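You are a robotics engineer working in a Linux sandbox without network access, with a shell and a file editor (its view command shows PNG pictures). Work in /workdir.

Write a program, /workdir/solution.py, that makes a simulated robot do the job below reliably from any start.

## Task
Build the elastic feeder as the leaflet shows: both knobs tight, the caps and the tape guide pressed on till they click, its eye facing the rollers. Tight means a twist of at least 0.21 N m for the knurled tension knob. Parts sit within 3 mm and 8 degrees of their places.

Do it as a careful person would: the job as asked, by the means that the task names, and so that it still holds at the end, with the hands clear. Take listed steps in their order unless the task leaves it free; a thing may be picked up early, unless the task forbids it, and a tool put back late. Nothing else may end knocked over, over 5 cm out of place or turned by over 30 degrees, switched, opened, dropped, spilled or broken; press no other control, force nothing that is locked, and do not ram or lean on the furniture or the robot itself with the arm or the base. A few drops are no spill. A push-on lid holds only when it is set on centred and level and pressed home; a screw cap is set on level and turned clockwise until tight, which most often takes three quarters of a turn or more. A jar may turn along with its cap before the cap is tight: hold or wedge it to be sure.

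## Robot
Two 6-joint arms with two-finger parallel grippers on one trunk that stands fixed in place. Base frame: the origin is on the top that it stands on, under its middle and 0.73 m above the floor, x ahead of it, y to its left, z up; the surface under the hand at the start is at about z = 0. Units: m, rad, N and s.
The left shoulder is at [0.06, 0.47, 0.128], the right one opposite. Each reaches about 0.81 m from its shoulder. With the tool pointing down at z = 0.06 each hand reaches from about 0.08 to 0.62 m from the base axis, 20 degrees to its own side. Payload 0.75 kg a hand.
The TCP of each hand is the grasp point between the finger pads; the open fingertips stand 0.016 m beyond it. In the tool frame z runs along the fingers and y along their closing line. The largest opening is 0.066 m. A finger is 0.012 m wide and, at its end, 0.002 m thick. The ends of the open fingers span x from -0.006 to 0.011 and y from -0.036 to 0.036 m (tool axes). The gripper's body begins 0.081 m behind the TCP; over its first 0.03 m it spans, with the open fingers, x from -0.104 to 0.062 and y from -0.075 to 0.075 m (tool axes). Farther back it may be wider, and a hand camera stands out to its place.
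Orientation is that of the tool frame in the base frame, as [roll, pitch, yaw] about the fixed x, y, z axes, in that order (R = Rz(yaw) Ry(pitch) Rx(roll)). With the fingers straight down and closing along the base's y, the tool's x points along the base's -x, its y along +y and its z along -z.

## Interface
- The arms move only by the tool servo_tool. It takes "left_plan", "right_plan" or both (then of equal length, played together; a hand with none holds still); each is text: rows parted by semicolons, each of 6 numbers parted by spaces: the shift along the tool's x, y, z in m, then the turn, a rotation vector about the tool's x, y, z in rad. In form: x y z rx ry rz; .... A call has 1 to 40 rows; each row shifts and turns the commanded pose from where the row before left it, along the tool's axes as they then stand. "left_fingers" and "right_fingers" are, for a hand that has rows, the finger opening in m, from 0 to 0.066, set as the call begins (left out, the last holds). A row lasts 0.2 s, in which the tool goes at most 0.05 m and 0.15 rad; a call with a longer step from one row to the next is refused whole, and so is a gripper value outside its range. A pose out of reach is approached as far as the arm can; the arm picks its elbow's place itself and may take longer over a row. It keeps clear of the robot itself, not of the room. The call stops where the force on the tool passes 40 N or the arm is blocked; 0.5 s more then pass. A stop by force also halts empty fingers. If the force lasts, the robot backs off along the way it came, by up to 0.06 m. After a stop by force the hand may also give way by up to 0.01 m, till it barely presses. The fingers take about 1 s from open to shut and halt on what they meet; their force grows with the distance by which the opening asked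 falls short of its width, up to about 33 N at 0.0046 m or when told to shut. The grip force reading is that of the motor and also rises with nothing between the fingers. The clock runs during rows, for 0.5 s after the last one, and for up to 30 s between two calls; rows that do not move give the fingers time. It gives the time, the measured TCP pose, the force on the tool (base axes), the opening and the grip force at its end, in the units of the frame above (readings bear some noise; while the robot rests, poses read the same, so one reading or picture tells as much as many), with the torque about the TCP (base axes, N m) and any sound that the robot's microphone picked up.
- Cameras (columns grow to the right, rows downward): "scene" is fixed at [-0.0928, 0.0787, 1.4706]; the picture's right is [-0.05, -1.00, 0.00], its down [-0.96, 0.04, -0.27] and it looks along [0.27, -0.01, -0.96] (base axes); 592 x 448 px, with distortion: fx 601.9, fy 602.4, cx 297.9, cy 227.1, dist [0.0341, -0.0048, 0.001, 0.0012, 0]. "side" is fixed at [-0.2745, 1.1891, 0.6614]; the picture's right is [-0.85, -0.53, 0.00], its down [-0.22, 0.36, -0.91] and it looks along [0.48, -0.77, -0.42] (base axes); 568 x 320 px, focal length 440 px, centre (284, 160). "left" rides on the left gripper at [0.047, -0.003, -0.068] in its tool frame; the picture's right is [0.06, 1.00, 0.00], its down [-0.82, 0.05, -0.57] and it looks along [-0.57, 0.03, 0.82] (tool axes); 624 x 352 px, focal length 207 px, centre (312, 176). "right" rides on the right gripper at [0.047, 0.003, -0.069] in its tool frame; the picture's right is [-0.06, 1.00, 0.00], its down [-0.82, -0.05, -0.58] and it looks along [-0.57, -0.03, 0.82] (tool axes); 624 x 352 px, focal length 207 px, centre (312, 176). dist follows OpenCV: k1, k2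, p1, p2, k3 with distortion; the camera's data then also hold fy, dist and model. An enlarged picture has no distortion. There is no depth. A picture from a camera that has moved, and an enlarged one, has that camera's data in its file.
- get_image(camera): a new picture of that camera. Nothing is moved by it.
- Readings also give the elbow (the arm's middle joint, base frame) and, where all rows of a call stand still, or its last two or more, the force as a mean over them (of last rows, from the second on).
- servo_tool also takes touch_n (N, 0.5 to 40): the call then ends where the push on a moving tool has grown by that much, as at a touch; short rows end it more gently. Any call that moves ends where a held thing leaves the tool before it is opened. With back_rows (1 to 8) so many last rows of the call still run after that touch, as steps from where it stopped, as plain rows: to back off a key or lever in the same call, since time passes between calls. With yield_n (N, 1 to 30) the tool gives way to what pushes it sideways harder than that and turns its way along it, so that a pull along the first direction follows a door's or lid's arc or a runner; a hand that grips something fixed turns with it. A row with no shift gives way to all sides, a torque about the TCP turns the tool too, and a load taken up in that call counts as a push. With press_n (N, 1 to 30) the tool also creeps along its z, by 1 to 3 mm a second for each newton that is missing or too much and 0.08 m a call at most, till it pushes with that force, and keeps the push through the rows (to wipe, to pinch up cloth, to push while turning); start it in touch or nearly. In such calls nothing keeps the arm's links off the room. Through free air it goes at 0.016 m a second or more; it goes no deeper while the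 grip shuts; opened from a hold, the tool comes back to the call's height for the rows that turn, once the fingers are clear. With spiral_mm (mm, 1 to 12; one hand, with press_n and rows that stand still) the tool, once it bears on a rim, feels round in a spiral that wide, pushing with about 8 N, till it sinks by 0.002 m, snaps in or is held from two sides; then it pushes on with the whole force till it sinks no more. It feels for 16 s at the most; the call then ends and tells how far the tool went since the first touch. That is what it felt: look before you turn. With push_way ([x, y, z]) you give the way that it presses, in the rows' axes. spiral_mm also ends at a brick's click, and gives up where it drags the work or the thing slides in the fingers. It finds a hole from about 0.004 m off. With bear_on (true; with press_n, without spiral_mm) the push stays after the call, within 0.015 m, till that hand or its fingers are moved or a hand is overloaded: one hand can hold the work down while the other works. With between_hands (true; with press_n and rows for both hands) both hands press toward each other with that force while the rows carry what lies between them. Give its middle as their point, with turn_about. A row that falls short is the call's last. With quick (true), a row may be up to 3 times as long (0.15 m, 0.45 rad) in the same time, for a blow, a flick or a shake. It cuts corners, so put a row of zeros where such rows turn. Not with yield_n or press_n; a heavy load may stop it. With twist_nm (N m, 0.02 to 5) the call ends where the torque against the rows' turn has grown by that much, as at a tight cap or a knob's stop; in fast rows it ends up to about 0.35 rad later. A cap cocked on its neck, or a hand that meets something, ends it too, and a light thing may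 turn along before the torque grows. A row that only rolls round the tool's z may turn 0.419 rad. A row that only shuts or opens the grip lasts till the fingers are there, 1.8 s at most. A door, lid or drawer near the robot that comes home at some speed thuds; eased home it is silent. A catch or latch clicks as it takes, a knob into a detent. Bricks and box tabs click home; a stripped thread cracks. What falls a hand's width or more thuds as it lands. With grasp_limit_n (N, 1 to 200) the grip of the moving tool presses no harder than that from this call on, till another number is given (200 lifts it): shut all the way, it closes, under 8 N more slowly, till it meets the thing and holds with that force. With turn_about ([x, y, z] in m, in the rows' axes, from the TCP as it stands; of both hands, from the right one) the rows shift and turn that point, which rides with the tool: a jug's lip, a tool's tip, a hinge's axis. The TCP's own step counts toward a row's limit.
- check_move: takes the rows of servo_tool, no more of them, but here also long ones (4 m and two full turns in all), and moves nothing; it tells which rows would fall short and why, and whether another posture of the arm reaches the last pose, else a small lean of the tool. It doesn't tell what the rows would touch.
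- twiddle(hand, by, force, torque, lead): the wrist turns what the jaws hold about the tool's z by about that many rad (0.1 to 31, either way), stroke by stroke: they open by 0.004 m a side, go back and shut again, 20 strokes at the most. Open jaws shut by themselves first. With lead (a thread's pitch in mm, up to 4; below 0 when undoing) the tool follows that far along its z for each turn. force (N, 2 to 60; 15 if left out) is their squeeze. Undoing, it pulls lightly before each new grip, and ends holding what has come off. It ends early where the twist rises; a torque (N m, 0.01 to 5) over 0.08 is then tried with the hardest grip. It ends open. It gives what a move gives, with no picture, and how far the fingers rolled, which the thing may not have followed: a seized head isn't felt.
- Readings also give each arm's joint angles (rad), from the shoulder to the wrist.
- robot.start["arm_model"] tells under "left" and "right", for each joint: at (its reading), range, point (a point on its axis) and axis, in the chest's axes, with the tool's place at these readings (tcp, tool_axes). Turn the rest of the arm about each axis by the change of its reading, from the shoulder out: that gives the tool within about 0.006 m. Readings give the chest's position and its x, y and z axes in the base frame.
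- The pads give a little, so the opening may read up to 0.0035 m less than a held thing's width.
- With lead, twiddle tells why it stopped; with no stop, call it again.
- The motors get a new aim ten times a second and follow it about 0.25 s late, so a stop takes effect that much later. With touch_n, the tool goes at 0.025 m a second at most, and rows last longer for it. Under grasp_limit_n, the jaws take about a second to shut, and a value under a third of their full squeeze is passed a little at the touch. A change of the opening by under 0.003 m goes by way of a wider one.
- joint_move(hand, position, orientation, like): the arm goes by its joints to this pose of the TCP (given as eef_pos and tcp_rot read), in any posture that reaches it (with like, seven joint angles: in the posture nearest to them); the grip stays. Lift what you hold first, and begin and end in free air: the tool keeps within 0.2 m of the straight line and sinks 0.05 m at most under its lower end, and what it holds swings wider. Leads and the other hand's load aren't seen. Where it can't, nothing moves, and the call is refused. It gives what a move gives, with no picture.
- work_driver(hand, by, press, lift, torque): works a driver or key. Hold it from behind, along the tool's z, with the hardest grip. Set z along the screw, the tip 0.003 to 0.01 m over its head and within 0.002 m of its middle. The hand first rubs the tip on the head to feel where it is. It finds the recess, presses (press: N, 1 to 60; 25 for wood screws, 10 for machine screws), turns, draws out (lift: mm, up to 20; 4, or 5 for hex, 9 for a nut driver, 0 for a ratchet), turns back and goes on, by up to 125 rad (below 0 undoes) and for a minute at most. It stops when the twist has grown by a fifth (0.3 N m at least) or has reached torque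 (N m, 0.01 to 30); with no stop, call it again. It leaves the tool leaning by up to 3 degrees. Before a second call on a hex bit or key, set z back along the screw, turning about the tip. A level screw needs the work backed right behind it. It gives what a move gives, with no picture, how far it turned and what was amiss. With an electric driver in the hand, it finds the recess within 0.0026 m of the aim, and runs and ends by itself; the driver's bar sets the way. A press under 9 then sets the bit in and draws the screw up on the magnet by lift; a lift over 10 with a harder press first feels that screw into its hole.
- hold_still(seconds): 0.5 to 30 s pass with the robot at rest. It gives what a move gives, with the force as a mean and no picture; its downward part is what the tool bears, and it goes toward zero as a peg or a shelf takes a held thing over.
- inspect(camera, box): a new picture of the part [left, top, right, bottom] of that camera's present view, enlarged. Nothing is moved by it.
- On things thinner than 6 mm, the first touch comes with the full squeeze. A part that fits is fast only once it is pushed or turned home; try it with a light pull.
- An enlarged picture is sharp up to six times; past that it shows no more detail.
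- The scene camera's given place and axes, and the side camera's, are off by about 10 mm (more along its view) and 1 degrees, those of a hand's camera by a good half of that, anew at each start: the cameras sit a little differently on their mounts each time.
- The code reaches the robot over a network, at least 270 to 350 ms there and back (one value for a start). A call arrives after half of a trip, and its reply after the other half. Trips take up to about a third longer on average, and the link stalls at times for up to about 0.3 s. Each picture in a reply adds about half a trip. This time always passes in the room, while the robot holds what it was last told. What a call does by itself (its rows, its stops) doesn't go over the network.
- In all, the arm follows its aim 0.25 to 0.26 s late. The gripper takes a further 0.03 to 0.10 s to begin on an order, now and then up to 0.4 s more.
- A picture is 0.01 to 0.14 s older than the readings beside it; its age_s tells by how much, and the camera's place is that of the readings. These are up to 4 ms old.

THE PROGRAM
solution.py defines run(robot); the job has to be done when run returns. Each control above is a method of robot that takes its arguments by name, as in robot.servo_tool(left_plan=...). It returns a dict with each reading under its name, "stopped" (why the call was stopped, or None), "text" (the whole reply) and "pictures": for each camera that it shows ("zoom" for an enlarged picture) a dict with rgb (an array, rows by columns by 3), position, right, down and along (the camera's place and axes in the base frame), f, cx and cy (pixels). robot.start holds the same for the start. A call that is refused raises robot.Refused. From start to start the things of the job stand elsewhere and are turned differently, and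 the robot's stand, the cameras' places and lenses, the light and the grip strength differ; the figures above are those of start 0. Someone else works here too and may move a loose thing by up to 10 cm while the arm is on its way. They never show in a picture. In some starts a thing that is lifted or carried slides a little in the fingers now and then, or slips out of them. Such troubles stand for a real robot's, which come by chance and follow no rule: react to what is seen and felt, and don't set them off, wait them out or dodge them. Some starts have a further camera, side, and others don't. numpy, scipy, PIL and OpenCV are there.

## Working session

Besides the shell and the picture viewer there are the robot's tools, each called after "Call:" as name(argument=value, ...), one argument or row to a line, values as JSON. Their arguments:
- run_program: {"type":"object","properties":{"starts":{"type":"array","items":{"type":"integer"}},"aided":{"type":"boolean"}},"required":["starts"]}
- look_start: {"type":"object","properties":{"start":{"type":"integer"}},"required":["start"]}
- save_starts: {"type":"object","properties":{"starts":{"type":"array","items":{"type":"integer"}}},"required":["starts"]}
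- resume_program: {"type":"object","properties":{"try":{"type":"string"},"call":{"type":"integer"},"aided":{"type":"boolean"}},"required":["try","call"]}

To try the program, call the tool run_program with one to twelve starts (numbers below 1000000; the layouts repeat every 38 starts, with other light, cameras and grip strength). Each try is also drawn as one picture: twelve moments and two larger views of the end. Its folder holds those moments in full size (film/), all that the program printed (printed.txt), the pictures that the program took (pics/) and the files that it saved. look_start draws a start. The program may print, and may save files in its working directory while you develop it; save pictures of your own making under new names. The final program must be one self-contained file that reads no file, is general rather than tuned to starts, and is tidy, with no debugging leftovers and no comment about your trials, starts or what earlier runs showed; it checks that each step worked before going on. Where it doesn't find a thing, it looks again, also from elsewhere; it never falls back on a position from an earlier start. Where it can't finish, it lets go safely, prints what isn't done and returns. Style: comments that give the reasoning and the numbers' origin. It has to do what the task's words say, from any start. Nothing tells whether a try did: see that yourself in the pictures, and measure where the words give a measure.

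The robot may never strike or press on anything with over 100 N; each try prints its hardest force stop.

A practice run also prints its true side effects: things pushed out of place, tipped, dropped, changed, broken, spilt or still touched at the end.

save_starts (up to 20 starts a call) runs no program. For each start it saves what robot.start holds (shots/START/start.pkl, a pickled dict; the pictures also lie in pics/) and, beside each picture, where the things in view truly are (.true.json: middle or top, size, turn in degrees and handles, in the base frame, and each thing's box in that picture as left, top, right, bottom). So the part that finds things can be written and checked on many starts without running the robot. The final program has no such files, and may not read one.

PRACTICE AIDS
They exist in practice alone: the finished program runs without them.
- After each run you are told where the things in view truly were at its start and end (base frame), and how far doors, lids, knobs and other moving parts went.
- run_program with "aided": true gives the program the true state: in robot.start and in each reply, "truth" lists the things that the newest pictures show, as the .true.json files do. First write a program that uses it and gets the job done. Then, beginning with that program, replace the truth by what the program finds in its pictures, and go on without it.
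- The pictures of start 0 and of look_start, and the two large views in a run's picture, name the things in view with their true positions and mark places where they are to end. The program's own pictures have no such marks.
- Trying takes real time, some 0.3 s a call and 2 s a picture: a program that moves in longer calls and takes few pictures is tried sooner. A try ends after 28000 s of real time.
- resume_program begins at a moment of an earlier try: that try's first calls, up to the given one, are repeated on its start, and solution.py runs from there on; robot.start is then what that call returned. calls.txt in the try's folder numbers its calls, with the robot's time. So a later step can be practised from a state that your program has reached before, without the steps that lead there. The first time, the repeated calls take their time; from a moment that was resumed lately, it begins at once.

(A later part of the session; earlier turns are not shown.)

```bash
cd /workdir && ls . src dev runs && wc -l src/*.py && cat src/a_geom.py src/b_base.py
```

```text
.:
dbg.txt
dev
pics
runs
shots
solution.py
src
start0
t_lay.py
t_lay2.py

dev:
a1.py
a10.py
a11.py
a2.py
a3.py
a4.py
a5.py
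a6.py
a7.py
a8.py
a9.py
e1.py
e2.py
e3.py
e4.py
e5.py
e6.py
e7.py
e8.py
ld.py
lib0.py
mont.py
rec.py
sv.py

runs:
001_start0
003_start0
004_start0
004_start1
004_start8
005_start0
005_start8
006_start0
007_start0
008_start0
009_start0
010_start0
011_start0
012_start0
012_start1
012_start11
012_start15
012_start17
012_start2
012_start3
012_start4
012_start5
012_start6
012_start8
012_start9

src:
a_geom.py
b_base.py
c_arm.py
d_shapes.py
e_find.py
f_plan.py
  220 src/a_geom.py
   64 src/b_base.py
  211 src/c_arm.py
  186 src/d_shapes.py
   73 src/e_find.py
  210 src/f_plan.py
  964 total
import cv2
import numpy as np
from scipy.spatial.transform import Rotation

MM = 0.001
DEG = np.pi / 180
UP = np.array([0.0, 0.0, 1.0])


# ---------------------------------------------------------------- frames (4 x 4 matrices)

def frame(position=(0, 0, 0), turn=None):
    T = np.eye(4)
    T[:3, 3] = position
    if turn is not None:
        T[:3, :3] = turn
    return T


def turn_by(vector):
    return cv2.Rodrigues(np.asarray(vector, float))[0]


def turn_of(R):
    return Rotation.from_matrix(R[:3, :3]).as_rotvec()


def about_y(angle):
    c, s = np.cos(angle), np.sin(angle)
    return np.array([[c, 0, s], [0, 1, 0], [-s, 0, c]])


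def about_z(angle):
    c, s = np.cos(angle), np.sin(angle)
    return np.array([[c, -s, 0], [s, c, 0], [0, 0, 1]])


def small(six):
    """The frame that is shifted by six[:3] and turned by the vector six[3:]."""
    return frame(six[:3], turn_by(six[3:]))


def six_of(T):
    return np.r_[T[:3, 3], turn_of(T)]


def inverse(T):
    return frame(-T[:3, :3].T @ T[:3, 3], T[:3, :3].T)


def apply(T, points):
    return np.asarray(points) @ T[:3, :3].T + T[:3, 3]


def shifted(T, by):
    return frame(T[:3, 3] + by, T[:3, :3])


def on_table(x, y, yaw):
    return frame((x, y, 0), about_z(yaw))


def unit(v):
    return v / (np.linalg.norm(v, axis=-1, keepdims=True) + 1e-12)


def wrap(angle):
    return (angle + np.pi) % (2 * np.pi) - np.pi


def heading(v):
    return np.arctan2(v[1], v[0])


def slope(function, x, step=1e-5):
    """Jacobian by differences."""
    y = function(x)
    return np.array([(function(x + d) - y) / step for d in np.eye(len(x)) * step]).T


# ---------------------------------------------------------------- the arms' geometry

# Link sizes as robot.start["arm_model"] gives them. The joints, in order: waist, shoulder, elbow,
# forearm roll, wrist bend, wrist roll.
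SHOULDER = {"left": np.array([0.06, 0.47, 0.128]), "right": np.array([0.06, -0.47, 0.128])}
UPPER_ARM = np.array([0.06, 0.0, 0.3])
FOREARM, HAND = 0.3, 0.1997
# The joints' ranges less a margin for the readings' offsets; the elbow stays 0.2 rad short of straight.
JOINT_LOW = np.array([-2.9, -1.6, 0.40, -1.2, 0.35, -2.85])
JOINT_HIGH = np.array([2.9, 1.14, 2.95, 1.2, 2.10, 2.85])


def forward(side, q):
    R = about_z(q[0]) @ about_y(q[1])
    elbow = SHOULDER[side] + R @ UPPER_ARM
    R = R @ about_y(q[2])
    wrist = elbow + R[:, 2] * FOREARM
    R = R @ about_z(q[3]) @ about_y(q[4]) @ about_z(q[5])
    return frame(wrist + R[:, 2] * HAND, R)


def joints_for(side, T):
    """Elbow-up joint angles; for a pose out of reach, those of the stretched arm."""
    wrist = T[:3, 3] - T[:3, 2] * HAND - SHOULDER[side]
    upper, lean = np.linalg.norm(UPPER_ARM), np.arctan2(UPPER_ARM[0], UPPER_ARM[2])
    bend = np.arccos(np.clip((wrist @ wrist - upper ** 2 - FOREARM ** 2) / (2 * upper * FOREARM), -1, 1))
    rise = np.arctan2(np.hypot(*wrist[:2]), wrist[2]) - np.arctan2(FOREARM * np.sin(bend), upper + FOREARM * np.cos(bend))
    M = (about_z(heading(wrist)) @ about_y(rise + bend)).T @ T[:3, :3]
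    return np.array([heading(wrist), rise - lean, bend + lean, np.arctan2(M[1, 2], M[0, 2]),
                     np.arccos(np.clip(M[2, 2], -1, 1)), np.arctan2(M[2, 1], -M[2, 0])])


def pointing_down(position, yaw, tilt=0.0):
    """A tool pose: the hand camera looks toward yaw, and the fingers lean that way by tilt."""
    return frame(position, about_z(yaw) @ about_y(np.pi - tilt))


# ---------------------------------------------------------------- pictures

# Colours as ranges of log(red / green), log(blue / green) and log(green), each less that of the wood in
# the same camera: that takes the light and the camera's colour cast out.
ANY = (-9, 9)
COLOURS = {"red": ((0.3, 9), (0.0, 9), ANY), "orange": ((0.17, 9), (-9, -0.1), ANY), "blue": ((-9, -0.3), (0.58, 9), ANY),
           "yellow": ((-9, 0.1), (-9, -0.35), ANY), "green": ((-9, -0.36), (0.05, 0.45), (-0.9, 9)),
           "card": ((-0.15, -0.04), (0.02, 0.18), (-0.45, 0.45)), "black": ((-0.34, -0.1), (0.2, 0.55), (-9, -0.35)),
           "metal": ((-0.34, -0.13), (0.22, 0.52), (-0.5, 9)), "white": ((-0.34, -0.13), (0.2, 0.52), (-0.4, 9))}


class Picture:
    """A picture with its lens and the pose that its camera is believed to have."""

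    def __init__(self, data):
        self.rgb = data["rgb"].astype(np.float32)
        self.focal = np.array([data["f"], data.get("fy", data["f"])])
        # The lens data count from the picture's corner, arrays from the first pixel's middle.
        self.centre = np.array([data["cx"], data["cy"]]) - 0.5
        self.distortion = data.get("dist")
        u, _, v = np.linalg.svd(np.array([data["right"], data["down"], data["along"]]).T)
        self.pose = frame(data["position"], u @ v)
        self.size = np.array(self.rgb.shape[1::-1])
        self.layers = {}

    def wood_colour(self):
        """The log colour of the table top, or None if little of it is in view."""
        local = apply(inverse(self.pose), np.mgrid[0.06:0.6:0.008, -0.6:0.6:0.008, 0:1].reshape(3, -1).T)
        at = self.pixels(local)
        colour = np.log(self.sample(at[None])[0] + 5)[self.shows(at) & (local[:, 2] > 0.02)]
        wood = colour[(colour[:, 0] - colour[:, 2] > 0.35) & (colour[:, 0] > colour[:, 1]) & (colour[:, 1] > 3.9)]
        return np.median(wood, 0) if len(wood) > 300 else None

    def balance(self, wood):
        red, green, blue = np.moveaxis(np.log(cv2.GaussianBlur(self.rgb, (0, 0), 0.7) + 5) - wood, -1, 0)
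        self.tint = np.dstack([red - green, blue - green, green]).astype(np.float32)

    def likeness(self, colour):
        """For each pixel, 0 to 1: how well it falls in the colour's ranges."""
        if colour not in self.layers:
            low, high = np.array(COLOURS[colour], np.float32).T
            inside = np.minimum(self.tint - low, high - self.tint) / np.float32([0.04, 0.05, 0.15])
            self.layers[colour] = np.clip(inside.min(-1) + 0.5, 0, 1)
        return self.layers[colour]

    def smoothed(self, blur):
        blur = round(blur * 4) / 4
        if blur not in self.layers:
            # The root evens out the contrast between bright and shaded places.
            self.layers[blur] = cv2.GaussianBlur(np.sqrt(self.rgb), (0, 0), blur)
        return self.layers[blur]

    def pixels(self, local):
        """Where points given in the camera's own frame appear."""
        xy = local[..., :2] / np.maximum(local[..., 2:], 1e-3)
        if self.distortion is not None:
            k1, k2, p1, p2 = self.distortion[:4]
            x, y = xy[..., 0], xy[..., 1]
            r2 = np.minimum(x * x + y * y, 2.0)
            radial = 1 + k1 * r2 + k2 * r2 * r2
            xy = np.stack([x * radial + 2 * p1 * x * y + p2 * (r2 + 2 * x * x),
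                           y * radial + 2 * p2 * x * y + p1 * (r2 + 2 * y * y)], -1)
        return xy * self.focal + self.centre

    def project(self, points):
        return self.pixels(apply(inverse(self.pose), points))

    def shows(self, pixels, margin=0):
        return ((pixels >= margin) & (pixels <= self.size - 1 - margin)).all(-1)

    def sample(self, pixels, image=None):
        image = self.rgb if image is None else image
        where = np.clip(pixels, -9, 9999).astype(np.float32)
        return cv2.remap(image, where[..., 0], where[..., 1], cv2.INTER_LINEAR, borderMode=cv2.BORDER_CONSTANT)


def edge_normals(picture, pose, points, along, outward):
    """Pixels of an outline's points, and the outline's outward normals in the picture."""
    at = picture.pixels(apply(pose, points))
    tangent = unit(picture.pixels(apply(pose, points + along * 1e-4)) - at)
    normal = tangent[:, ::-1] * [1, -1]
    side = ((picture.pixels(apply(pose, points + outward * 1e-4)) - at) * normal).sum(1)
    return at, normal * np.where(side < 0, -1, 1)[:, None]


def fit_outline(picture, pose, points, found, normal, spread, prior_pose, prior_weight):
    """Moves pose (thing in camera) so that points lie on the edges found; stray edges count little.

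    prior_weight is the inverse covariance of a step small(six) from prior_pose, in the thing's frame.
    Returns the pose, the edges' own information matrix and what is left of each edge's miss in pixels.
    """
    def miss(six):
        return ((picture.pixels(apply(pose @ small(six), points)) - found) * normal).sum(1)

    for round_ in range(5):
        J, left = slope(miss, np.zeros(6)), miss(np.zeros(6))
        scale = max(spread, np.median(abs(left)) * 2) if round_ < 3 else spread
        weight = 1 / (1 + (left / scale) ** 2) ** 2 / spread ** 2
        # Neighbouring edge points err alike, so several of them count as one.
        information = J.T @ (J * weight[:, None]) / 2
        pull = J.T @ (left * weight) / 2 + prior_weight @ six_of(inverse(prior_pose) @ pose)
        pose = pose @ small(-np.linalg.solve(information + prior_weight, pull))
    return pose, information, miss(np.zeros(6))


# ---------------------------------------------------------------- the feeder base in a hand's picture

BASE_HALF = np.array([0.14, 0.065])
BASE_FOOT, BASE_TOP, BASE_BEVEL = 5 * MM, 13 * MM, 1.5 * MM  # the plate stands on feet


def limb(profile, eye_out, eye_up):
    """Which corner (out, up) of a cross-section is outermost for an eye above it: that one is its outline."""
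    out, up = np.array(profile).T
    widest = np.argmax((out - np.atleast_1d(eye_out)[:, None]) / np.maximum(eye_up - up, 1e-3), 1)
    return out[widest], up[widest]


def box_outline(half, foot, top, bevel, eye):
    """Points round a bevelled box's silhouette, with the edges' directions and their outward sides."""
    parts = []
    for axis in (0, 1):
        run = np.arange(2 * MM - half[1 - axis], half[1 - axis] - 1.5 * MM, 2 * MM)
        wide = half[axis]
        section = [(wide - bevel, foot), (wide, foot + bevel), (wide, top - bevel), (wide - bevel, top)]
        for sign in (-1, 1):
            out, up = limb(section, sign * eye[axis], eye[2])
            points, along, outward = np.zeros((3, len(run), 3))
            points[:, axis], points[:, 1 - axis], points[:, 2] = sign * out, run, up
            along[:, 1 - axis], outward[:, axis] = 1, sign
            parts.append((points, along, outward))
    return [np.vstack(column) for column in zip(*parts)]


def greenness(rgb):
    return (rgb[..., 1] - rgb[..., 0]) / (rgb.sum(-1) + 30)


def fit_base(picture, guess, covariance, reach):
    """The base's pose in the camera from the edges where green meets wood, sought within reach pixels.

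    Returns (pose, information) or None.
    """
    tint, light = greenness(picture.rgb), picture.rgb.sum(-1)
    layers = np.dstack([(tint > 0.02) & (light > 70), (tint < -0.03) & (light > 130),
                        picture.rgb[..., 1] - picture.rgb[..., 0]]).astype(np.float32)
    pose, prior = guess, np.linalg.inv(covariance)
    for width in [w for w in (60, 30, 14) if w <= reach] + [6, 3, 3]:
        points, along, outward = box_outline(BASE_HALF, BASE_FOOT, BASE_TOP, BASE_BEVEL, inverse(pose)[:3, 3])
        at, normal = edge_normals(picture, pose, points, along, outward)
        steps = np.arange(-width - 4, width + 4.1, 0.5)
        green, wood, level = np.moveaxis(picture.sample(at[:, None] + normal[:, None] * steps[:, None], layers), -1, 0)
        k = np.arange(8, len(steps) - 8)
        clean = np.minimum.reduce([green[:, k - 4], green[:, k - 7], wood[:, k + 4], wood[:, k + 7]]) > 0.9
        best = k[np.argmax(np.where(clean, level[:, k - 1] - level[:, k + 1] - 0.05 * abs(steps[k]), -1e9), 1)]
        seen = clean.any(1) & (apply(pose, points)[:, 2] > 0.02)
        if seen.sum() < 30:
            return None
        # The share of green in the pixels across the edge places it to a fraction of a pixel.
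        across = np.take_along_axis(level, best[:, None] + np.arange(-5, 6), 1)[seen]
        share = (across - across[:, -1:]) / (across[:, :1] - across[:, -1:])
        offset = steps[best[seen] - 5] + (share.sum(1) - 0.5) * 0.5
        pose, information, miss = fit_outline(picture, pose, points[seen], at[seen] + normal[seen] * offset[:, None],
                                              normal[seen], max(0.25, width / 10), guess, prior)
    if (abs(miss) < 0.5).sum() < max(30, 0.6 * len(miss)):
        return None
    return pose, information
```

```bash
cd /workdir && cat src/c_arm.py src/d_shapes.py
```

```text
# ---------------------------------------------------------------- self-calibration

# Each joint's gear has about this much play, which no calibration removes.
PLAY = np.array([0.12, 0.06, 0.06, 0.12, 0.12, 0.13]) * DEG


class Calibration:
    """A Kalman filter over both arms' joint offsets, both hand cameras' mounts and the base's place.

    The readings are off by degrees, but by a steady angle in each joint, and every look at the base
    tells where the camera truly is.
    """
    START = {"left": 0, "right": 12}

    def __init__(self):
        arm = np.r_[np.array([1.5, 1.2, 1.2, 4, 2.5, 3]) * DEG, [7 * MM] * 3, [0.6 * DEG] * 3]
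        self.x = np.zeros(27)
        self.covariance = np.diag(np.r_[arm, arm, 1, 1, 1] ** 2)
        self.given_mount = {}

    def offsets(self, side, x=None):
        return (self.x if x is None else x)[self.START[side]:][:6]

    def mount(self, side, x=None):
        return self.given_mount[side] @ small((self.x if x is None else x)[self.START[side] + 6:][:6])

    def camera(self, side, q, x=None):
        return forward(side, q + self.offsets(side, x)) @ self.mount(side, x)

    @property
    def base(self):
        return on_table(*self.x[24:])

    def place_base(self, place, spread):
        """Forgets where the base was and takes it to be at place (x, y, yaw), give or take spread."""
        self.x[24:] = place
        self.covariance[24:], self.covariance[:, 24:] = 0, 0
        self.loosen_base(spread)

    def loosen_base(self, spread):
        self.covariance[24:, 24:] += np.diag(np.array([spread, spread, spread / BASE_HALF[0]]) ** 2)

    def expect_base(self, side, q):
        """The base's pose in this camera, its slope against the state, and the covariance from play."""
        def pose(x, play=0):
            return inverse(self.camera(side, q + play, x)) @ on_table(*x[24:])

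        guess = pose(self.x)
        H = slope(lambda x: six_of(inverse(guess) @ pose(x)), self.x)
        G = H[:, self.START[side]:][:, :6] * PLAY
        return guess, H, G @ G.T + np.diag([0.1 * MM] * 3 + [0.02 * DEG] * 3) ** 2

    def update(self, miss, H, noise):
        gain = self.covariance @ H.T @ np.linalg.inv(H @ self.covariance @ H.T + noise)
        self.x = self.x + gain @ miss
        self.covariance = self.covariance - gain @ H @ self.covariance
        self.covariance = (self.covariance + self.covariance.T) / 2

    def see_base(self, side, q, picture, reach):
        """Learns from a picture of the base; returns the base's pose in the camera and its covariance."""
        guess, H, play = self.expect_base(side, q)
        expected = H @ self.covariance @ H.T + play
        fit = fit_base(picture, guess, expected, reach)
        if fit is None:
            return None
        pose, information = fit
        # The fit leans on the guess; taking that pull out again leaves what the picture alone says.
        alone = np.linalg.inv(information + np.linalg.inv(expected) * 1e-3)
        step = six_of(inverse(guess) @ pose)
        miss = step + alone @ np.linalg.solve(expected, step)
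        surprise = miss @ np.linalg.solve(expected + alone, miss)
        self.update(miss, H, alone + play)
        return pose, np.linalg.inv(information + np.linalg.inv(expected)), surprise


# ---------------------------------------------------------------- moving an arm

def friction_lag(q, direction):
    """How far each joint's reading stays from its command after a move in the given directions (+1, -1).

    The shoulder's and elbow's friction grows with the weight that they hold up, and they sag.
    """
    elbow_arm = FOREARM * np.sin(q[1] + q[2])
    shoulder_arm = 0.306 * np.sin(q[1] + 0.2) + elbow_arm
    rising = np.array([-0.0024, 0.005, 0.0, -0.002, -0.002, -0.0037])
    falling = np.array([0.0024, 0.008 + 0.078 * shoulder_arm, 0.042 * elbow_arm, 0.002, 0.002, 0.0037])
    return np.where(direction > 0, rising, falling)


class Arm:
    """Moves one arm in true poses: it allows for the readings' offsets and for the joints' friction."""

    def __init__(self, robot, side, calibration):
        self.robot, self.side, self.calibration = robot, side, calibration
        self.take(robot.start)
        self.command = self.read_pose
        self.aim = self.q.copy()
        self.direction = np.ones(6)
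        self.trim = np.zeros(6)
        calibration.given_mount[side] = inverse(self.read_pose) @ Picture(robot.start["pictures"][side]).pose

    def take(self, reply):
        self.reply = reply
        turn = Rotation.from_euler("xyz", reply[self.side + "_tcp_rot"]).as_matrix()
        self.read_pose = frame(reply[self.side + "_eef_pos"], turn)
        self.q = joints_for(self.side, self.read_pose)
        self.width = reply[self.side + "_grip_width"]
        return reply

    @property
    def pose(self):
        return forward(self.side, self.q + self.calibration.offsets(self.side))

    @property
    def aimed_pose(self):
        return forward(self.side, self.aim + self.calibration.offsets(self.side))

    def readings_at(self, pose):
        return joints_for(self.side, pose) - self.calibration.offsets(self.side)

    def reaches(self, pose):
        q = self.readings_at(pose)
        return bool((q > JOINT_LOW).all() and (q < JOINT_HIGH).all())

    def path_to(self, pose, start=None, step=0.03):
        """Joint readings along the straight line to pose; the wrist rolls the way that its range allows."""
        start = self.aim if start is None else start
        first = forward(self.side, start + self.calibration.offsets(self.side))
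        last = self.readings_at(pose)
        count = int(max(np.linalg.norm(pose[:3, 3] - first[:3, 3]) / step, abs(last - start).max() / 0.11)) + 1
        path = []
        for share in np.arange(1, count + 1) / count:
            between = forward(self.side, start + (last - start) * share + self.calibration.offsets(self.side))
            between[:3, 3] = first[:3, 3] + (pose[:3, 3] - first[:3, 3]) * share
            path.append(self.readings_at(between))
        return path

    def follow(self, path, fingers=None, rest=0, **options):
        """Plays a path of joint readings, each commanded ahead by its friction."""
        rows = []
        for q in path:
            moved = abs(q - self.aim) > 1e-4
            self.direction = np.where(moved, np.sign(q - self.aim), self.direction)
            self.aim = q
            rows += self.rows_to(forward(self.side, q - friction_lag(q, self.direction) + self.trim))
        return self.play(rows + [np.zeros(6)] * rest, fingers, **options)

    def rows_to(self, command):
        step = six_of(inverse(self.command) @ command)
        count = int(max(np.linalg.norm(step[:3]) / 0.049, np.linalg.norm(step[3:]) / 0.149)) + 1
        self.command = command
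        return [np.r_[turn_by(step[3:] * k / count).T @ step[:3], step[3:]] / count for k in range(count)]

    def play(self, rows, fingers=None, **options):
        if fingers is not None:
            options[self.side + "_fingers"] = float(np.clip(fingers, 0, 0.066))
        for first in range(0, len(rows), 40):
            plan = "; ".join(" ".join("%.6f" % v for v in row) for row in rows[first:first + 40])
            reply = self.take(self.robot.servo_tool(**{self.side + "_plan": plan}, **options))
            if reply["stopped"]:
                # A stop resets the commanded pose to the measured one.
                self.command, self.aim, self.trim = self.read_pose, self.q.copy(), np.zeros(6)
                break
        return reply

    def go(self, *poses, step=0.03, **options):
        path = []
        for pose in poses:
            path += self.path_to(pose, path[-1] if path else None, step)
        return self.follow(path, **options)

    def learn(self):
        """After a move in free air: what the joints fell short by is added to the next commands."""
        self.trim += self.aim - self.q

    def settle(self, pose, within=0.6 * MM, tries=3):
        """Goes to pose through free air and corrects until the readings agree."""
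        self.go(pose, step=0.01, rest=1)
        for _ in range(tries):
            if np.linalg.norm(self.pose[:3, 3] - pose[:3, 3]) < within:
                break
            # A joint that has overshot must turn back, which friction_lag allows for.
            short = self.aim - self.q
            back = (short * self.direction < 0) & (abs(short) > 0.0006)
            self.trim += np.where(short * self.direction > 0, short, 0)
            self.direction = np.where(back, -self.direction, self.direction)
            self.follow([self.aim], rest=1)

    def jump(self, pose):
        """Goes by the joints to pose. This also makes the robot's commanded pose known again."""
        self.aim = self.readings_at(pose)
        self.direction = np.where(self.aim > self.q, 1, -1)
        self.trim = np.zeros(6)
        self.command = forward(self.side, self.aim - friction_lag(self.aim, self.direction))
        angles = Rotation.from_matrix(self.command[:3, :3]).as_euler("xyz")
        return self.take(self.robot.joint_move(hand=self.side, position=self.command[:3, 3].tolist(),
                                               orientation=angles.tolist()))

    def look(self, box=None):
        """A picture from this hand (box: a part of it, enlarged) with the camera's calibrated pose."""
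        if box is None:
            data = self.robot.get_image(camera=self.side)["pictures"][self.side]
        else:
            data = self.robot.inspect(camera=self.side, box=[int(v) for v in box])["pictures"]["zoom"]
        picture = Picture(data)
        # The arm creeps on after a move, so the joints are taken from the picture's own pose.
        self.q = joints_for(self.side, picture.pose @ inverse(self.calibration.given_mount[self.side]))
        picture.pose = self.calibration.camera(self.side, self.q)
        return picture


# ---------------------------------------------------------------- the parts' shapes

def ring(radius, height, count=48, at=(0, 0)):
    """Points round a level circle, with its directions and its outward sides."""
    angle = np.arange(count) * 2 * np.pi / count
    outward = np.stack([np.cos(angle), np.sin(angle), 0 * angle], 1)
    return outward * np.reshape(radius, (-1, 1)) + np.outer(height, UP) + [*at, 0], np.cross(UP, outward), outward


def line(start, end, outward, count):
    start, end = np.asarray(start, float), np.asarray(end, float)
    points = start + (end - start) * (np.arange(count)[:, None] + 0.5) / count
    return points, np.tile(unit(end - start), (count, 1)), np.tile(outward, (count, 1))


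def joined(edges):
    return [np.vstack(column) for column in zip(*edges)]


class Round:
    """A turned part. Its frame is at the middle of its foot, z along its axis; sizes are given in mm."""
    yaws = [0.0]

    def __init__(self, colour, across, height, hole, waist=None, shoulder=(0.6, 0.6)):
        self.colour, self.radius, self.height, self.hole = colour, across / 2 * MM, height * MM, hole / 2 * MM
        self.waist = self.radius if waist is None else waist / 2 * MM
        r, h, bevel = self.radius, self.height, 0.6 * MM
        self.section = [(r - bevel, 0), (r, bevel), (r, h - shoulder[1] * MM), (r - shoulder[0] * MM, h)]
        self.rim, self.top = self.section[-1][0], h
        self.face = joined([ring(self.hole + (self.rim - self.hole) * share, h, 12) for share in (0.35, 0.75)])[0]
        self.bores = np.array([[0, 0, h]])

    def covers(self, x, y, margin):
        return np.hypot(x, y) < self.radius + margin

    def silhouette(self, eye):
        outward = ring(1, 0)[2]
        edges = [ring(*limb(self.section, outward @ eye, eye[2]))]
        if np.hypot(*eye[:2]) > 1.3 * self.radius:
            for sign in (-1, 1):
                side = about_z(heading(eye) + sign * np.arccos(self.waist / np.hypot(*eye[:2])))[:, 0]
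                low, high = side * self.waist + UP * 0.2 * self.height, side * self.waist + UP * 0.7 * self.height
                edges.append(line(low, high, side, 2 + int(self.height / (4 * MM))))
        return joined(edges)

    def outline(self, eye):
        """The edges that an eye at this place sees: the silhouette, the near rim of the top, and the bore."""
        rim = ring(self.rim, self.height)
        edges = [self.silhouette(eye), [column[rim[2] @ eye > self.radius] for column in rim]]
        return joined(edges + ([ring(self.hole, self.height - 0.6 * MM, 20)] if self.hole else []))


class Guide(Round):
    """The tape guide: a round body and, along its y, an eye of wire."""

    def __init__(self):
        super().__init__("yellow", 18, 24, 0, shoulder=(2, 3))
        self.top = 44.5 * MM
        # The wire hides the middle of the top, so the colour is taken at the shoulder.
        self.face = ring(7.5 * MM, 22 * MM, 16)[0]

    @staticmethod
    def wire(eye):
        edges = []
        for ends in (((0, -7, 43), (0, 7, 43)), ((0, -7, 25.2), (0, 7, 25.2)), ((0, 11, 29), (0, 11, 39)), ((0, -11, 29), (0, -11, 39))):
            points, along, _ = line(*np.array(ends) * MM, UP, 10)
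            side = unit(np.cross(along, points - eye))
            edges += [(points + side * sign * 1.2 * MM, along, side * sign) for sign in (-1, 1)]
        return joined(edges)


class Bridge:
    """The bar over the rollers; its holes lie along its y. Its sides mirror the table, so only its top is used."""
    colour, yaws = "metal", np.arange(0, 180, 6) * DEG
    half, height, top, hole, radius = np.array([11, 56]) * MM, 9 * MM, 9 * MM, 3.5 * MM, 11 * MM
    bores = np.array([(0, y, 9) for y in (-42, 0, 42)]) * MM
    face = np.array([(x, y, 9) for x in (-7, 7) for y in np.linspace(-52, 52, 12)]) * MM

    def covers(self, x, y, margin):
        return (abs(x) < self.half[0] + margin) & (abs(y) < self.half[1] + margin)

    def silhouette(self, eye):
        x, y, z = *(self.half - 0.4 * MM), self.height - 0.2 * MM
        return joined([line((sign * x, 0.003 - y, z), (sign * x, y - 0.003, z), (sign, 0, 0), 28) for sign in (-1, 1)]
                      + [line((0.003 - x, sign * y, z), (x - 0.003, sign * y, z), (0, sign, 0), 10) for sign in (-1, 1)])

    def outline(self, eye):
        return joined([self.silhouette(eye)] + [ring(self.hole, self.height - 0.6 * MM, 20, bore[:2]) for bore in self.bores])


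# Sizes as measured in enlarged pictures from the hands.
SHAPES = {
    "small roller": Round("white", 24, 30, 7, waist=22),
    "large roller": Round("orange", 32, 30, 7, waist=30),
    "bridge": Bridge(),
    "cap": Round("red", 16, 17, 0, shoulder=(3, 4)),
    "guide": Guide(),
    "pad": Round("red", 32, 8, 9),
    "plate": Round("metal", 58, 9, 9),
    "spool": Round("card", 55, 52, 9, waist=52),
    "collar": Round("blue", 26, 12, 9),
    "knob": Round("black", 29.4, 15, 8.8),
}


# ---------------------------------------------------------------- a shape in a picture

def seen_at(picture, poses, points):
    """Pixels of the same points for many poses of their thing in the camera."""
    return picture.pixels(points @ poses[:, :3, :3].transpose(0, 2, 1) + poses[:, None, :3, 3])


def edge_match(picture, poses, edges, coarse):
    """For each pose, 0 to 1: how well these edges lie on changes of colour, give or take coarse."""
    points, _, outward = edges
    pixel = poses[0, 2, 3] / picture.focal[0]
    gap = max(0.6 * coarse, 1.1 * pixel)
    image = picture.smoothed(gap / pixel / 2)
    inner, outer = (seen_at(picture, poses, points + outward * sign * gap) for sign in (-1, 1))
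    change = np.linalg.norm(picture.sample(outer, image) - picture.sample(inner, image), axis=-1)
    return (change / (change + 1.5) * picture.shows(inner, 1) * picture.shows(outer, 1)).mean(1)


def best_pose(picture, shape, guess, shifts, coarse):
    """Of the guess (thing in camera) with these shifts, the pose where outline and colours fit best, and its score."""
    poses = np.tile(guess, (len(shifts), 1, 1))
    poses[:, :3, 3] += shifts @ guess[:3, :3].T
    eye, colour = inverse(guess)[:3, 3], picture.likeness(shape.colour)
    points, _, outward = shape.silhouette(eye)
    score = edge_match(picture, poses, shape.outline(eye), coarse)
    face = seen_at(picture, poses, shape.face)
    score += picture.sample(face, colour).mean(1)
    score -= picture.sample(seen_at(picture, poses, points + outward * 3.5 * MM), colour).mean(1) * (0.3 if shape.colour == "card" else 1)
    if shape.hole and shape.colour != "black":
        # A bore is darker than the top round it.
        light = picture.tint[..., 2].copy()
        dark = picture.sample(face, light).mean(1) - picture.sample(seen_at(picture, poses, shape.bores), light).mean(1)
        score -= (0.8 if shape.colour == "card" else 0.4) * np.clip(1 - dark / 0.35, 0, 1)
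    return poses[np.argmax(score)], score.max() / 2


def grid(reach, step, heights=(0,)):
    steps = np.arange(-round(reach / step), round(reach / step) + 1) * step
    return np.array([(x, y, z) for x in steps for y in steps for z in heights])


def fit_shape(picture, shape, pose, prior_pose, spread):
    """Refines pose (thing in camera) on the edges within a millimetre of its outline.

    spread: how far the thing may be from prior_pose, as a step small(six).
    Returns the pose and the share of the outline in view that lies on an edge.
    """
    scale = picture.focal[0] / pose[2, 3] * MM
    image, gap = picture.smoothed(max(0.7, 0.1 * scale)), max(1.0, 0.12 * scale)
    for reach in (1.2, 0.7, 0.5):
        points, along, outward = shape.outline(inverse(pose)[:3, 3])
        at, normal = edge_normals(picture, pose, points, along, outward)
        steps = np.linspace(-1, 1, 25) * max(reach * scale, 1.5)
        ahead, behind = (picture.sample(at[:, None] + normal[:, None] * (steps[:, None] + d), image) for d in (gap, -gap))
        strength = np.linalg.norm(ahead - behind, axis=-1)
        best = np.argmax(strength, 1)
        shown = picture.shows(at, steps[-1] + gap + 1)
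        seen = shown & (best > 0) & (best < len(steps) - 1) & (strength.max(1) > 0.4)
        if seen.sum() < 15:
            return pose, 0.0
        pose, _, miss = fit_outline(picture, pose, points[seen], (at + normal * steps[best, None])[seen], normal[seen],
                                    max(0.4, 0.15 * scale), prior_pose, np.diag(1 / np.square(spread)))
    return pose, (abs(miss) < max(0.7, 0.35 * scale)).sum() / shown.sum()


def turn_to_eye(picture, pose, span):
    """The guide's pose (in the camera), turned about its axis by at most span so that its y lies along the eye."""
    poses = np.array([pose @ frame(turn=about_z(yaw)) for yaw in np.arange(-span, span, 1.5 * DEG)])
    return poses[np.argmax([edge_match(picture, T[None], Guide.wire(inverse(T)[:3, 3]), 0.8 * MM)[0] for T in poses])]


def winding_shade(picture, pose):
    """How bright a spool's winding is (about -1.4 black, -0.25 white), or None where its flange hides it."""
    eye, shape = inverse(pose)[:3, 3], SHAPES["spool"]
    if np.hypot(*eye[:2]) < shape.radius + 0.1 * eye[2]:
        return None
    points = np.array([about_z(heading(eye) + a)[:, 0] * shape.waist + UP * z for a in (-0.2, 0, 0.2) for z in (0.014, 0.02, 0.026)])
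    at = seen_at(picture, pose[None], points)
    return float(np.median(picture.sample(at, picture.tint)[..., 2])) if picture.shows(at).all() else None
```

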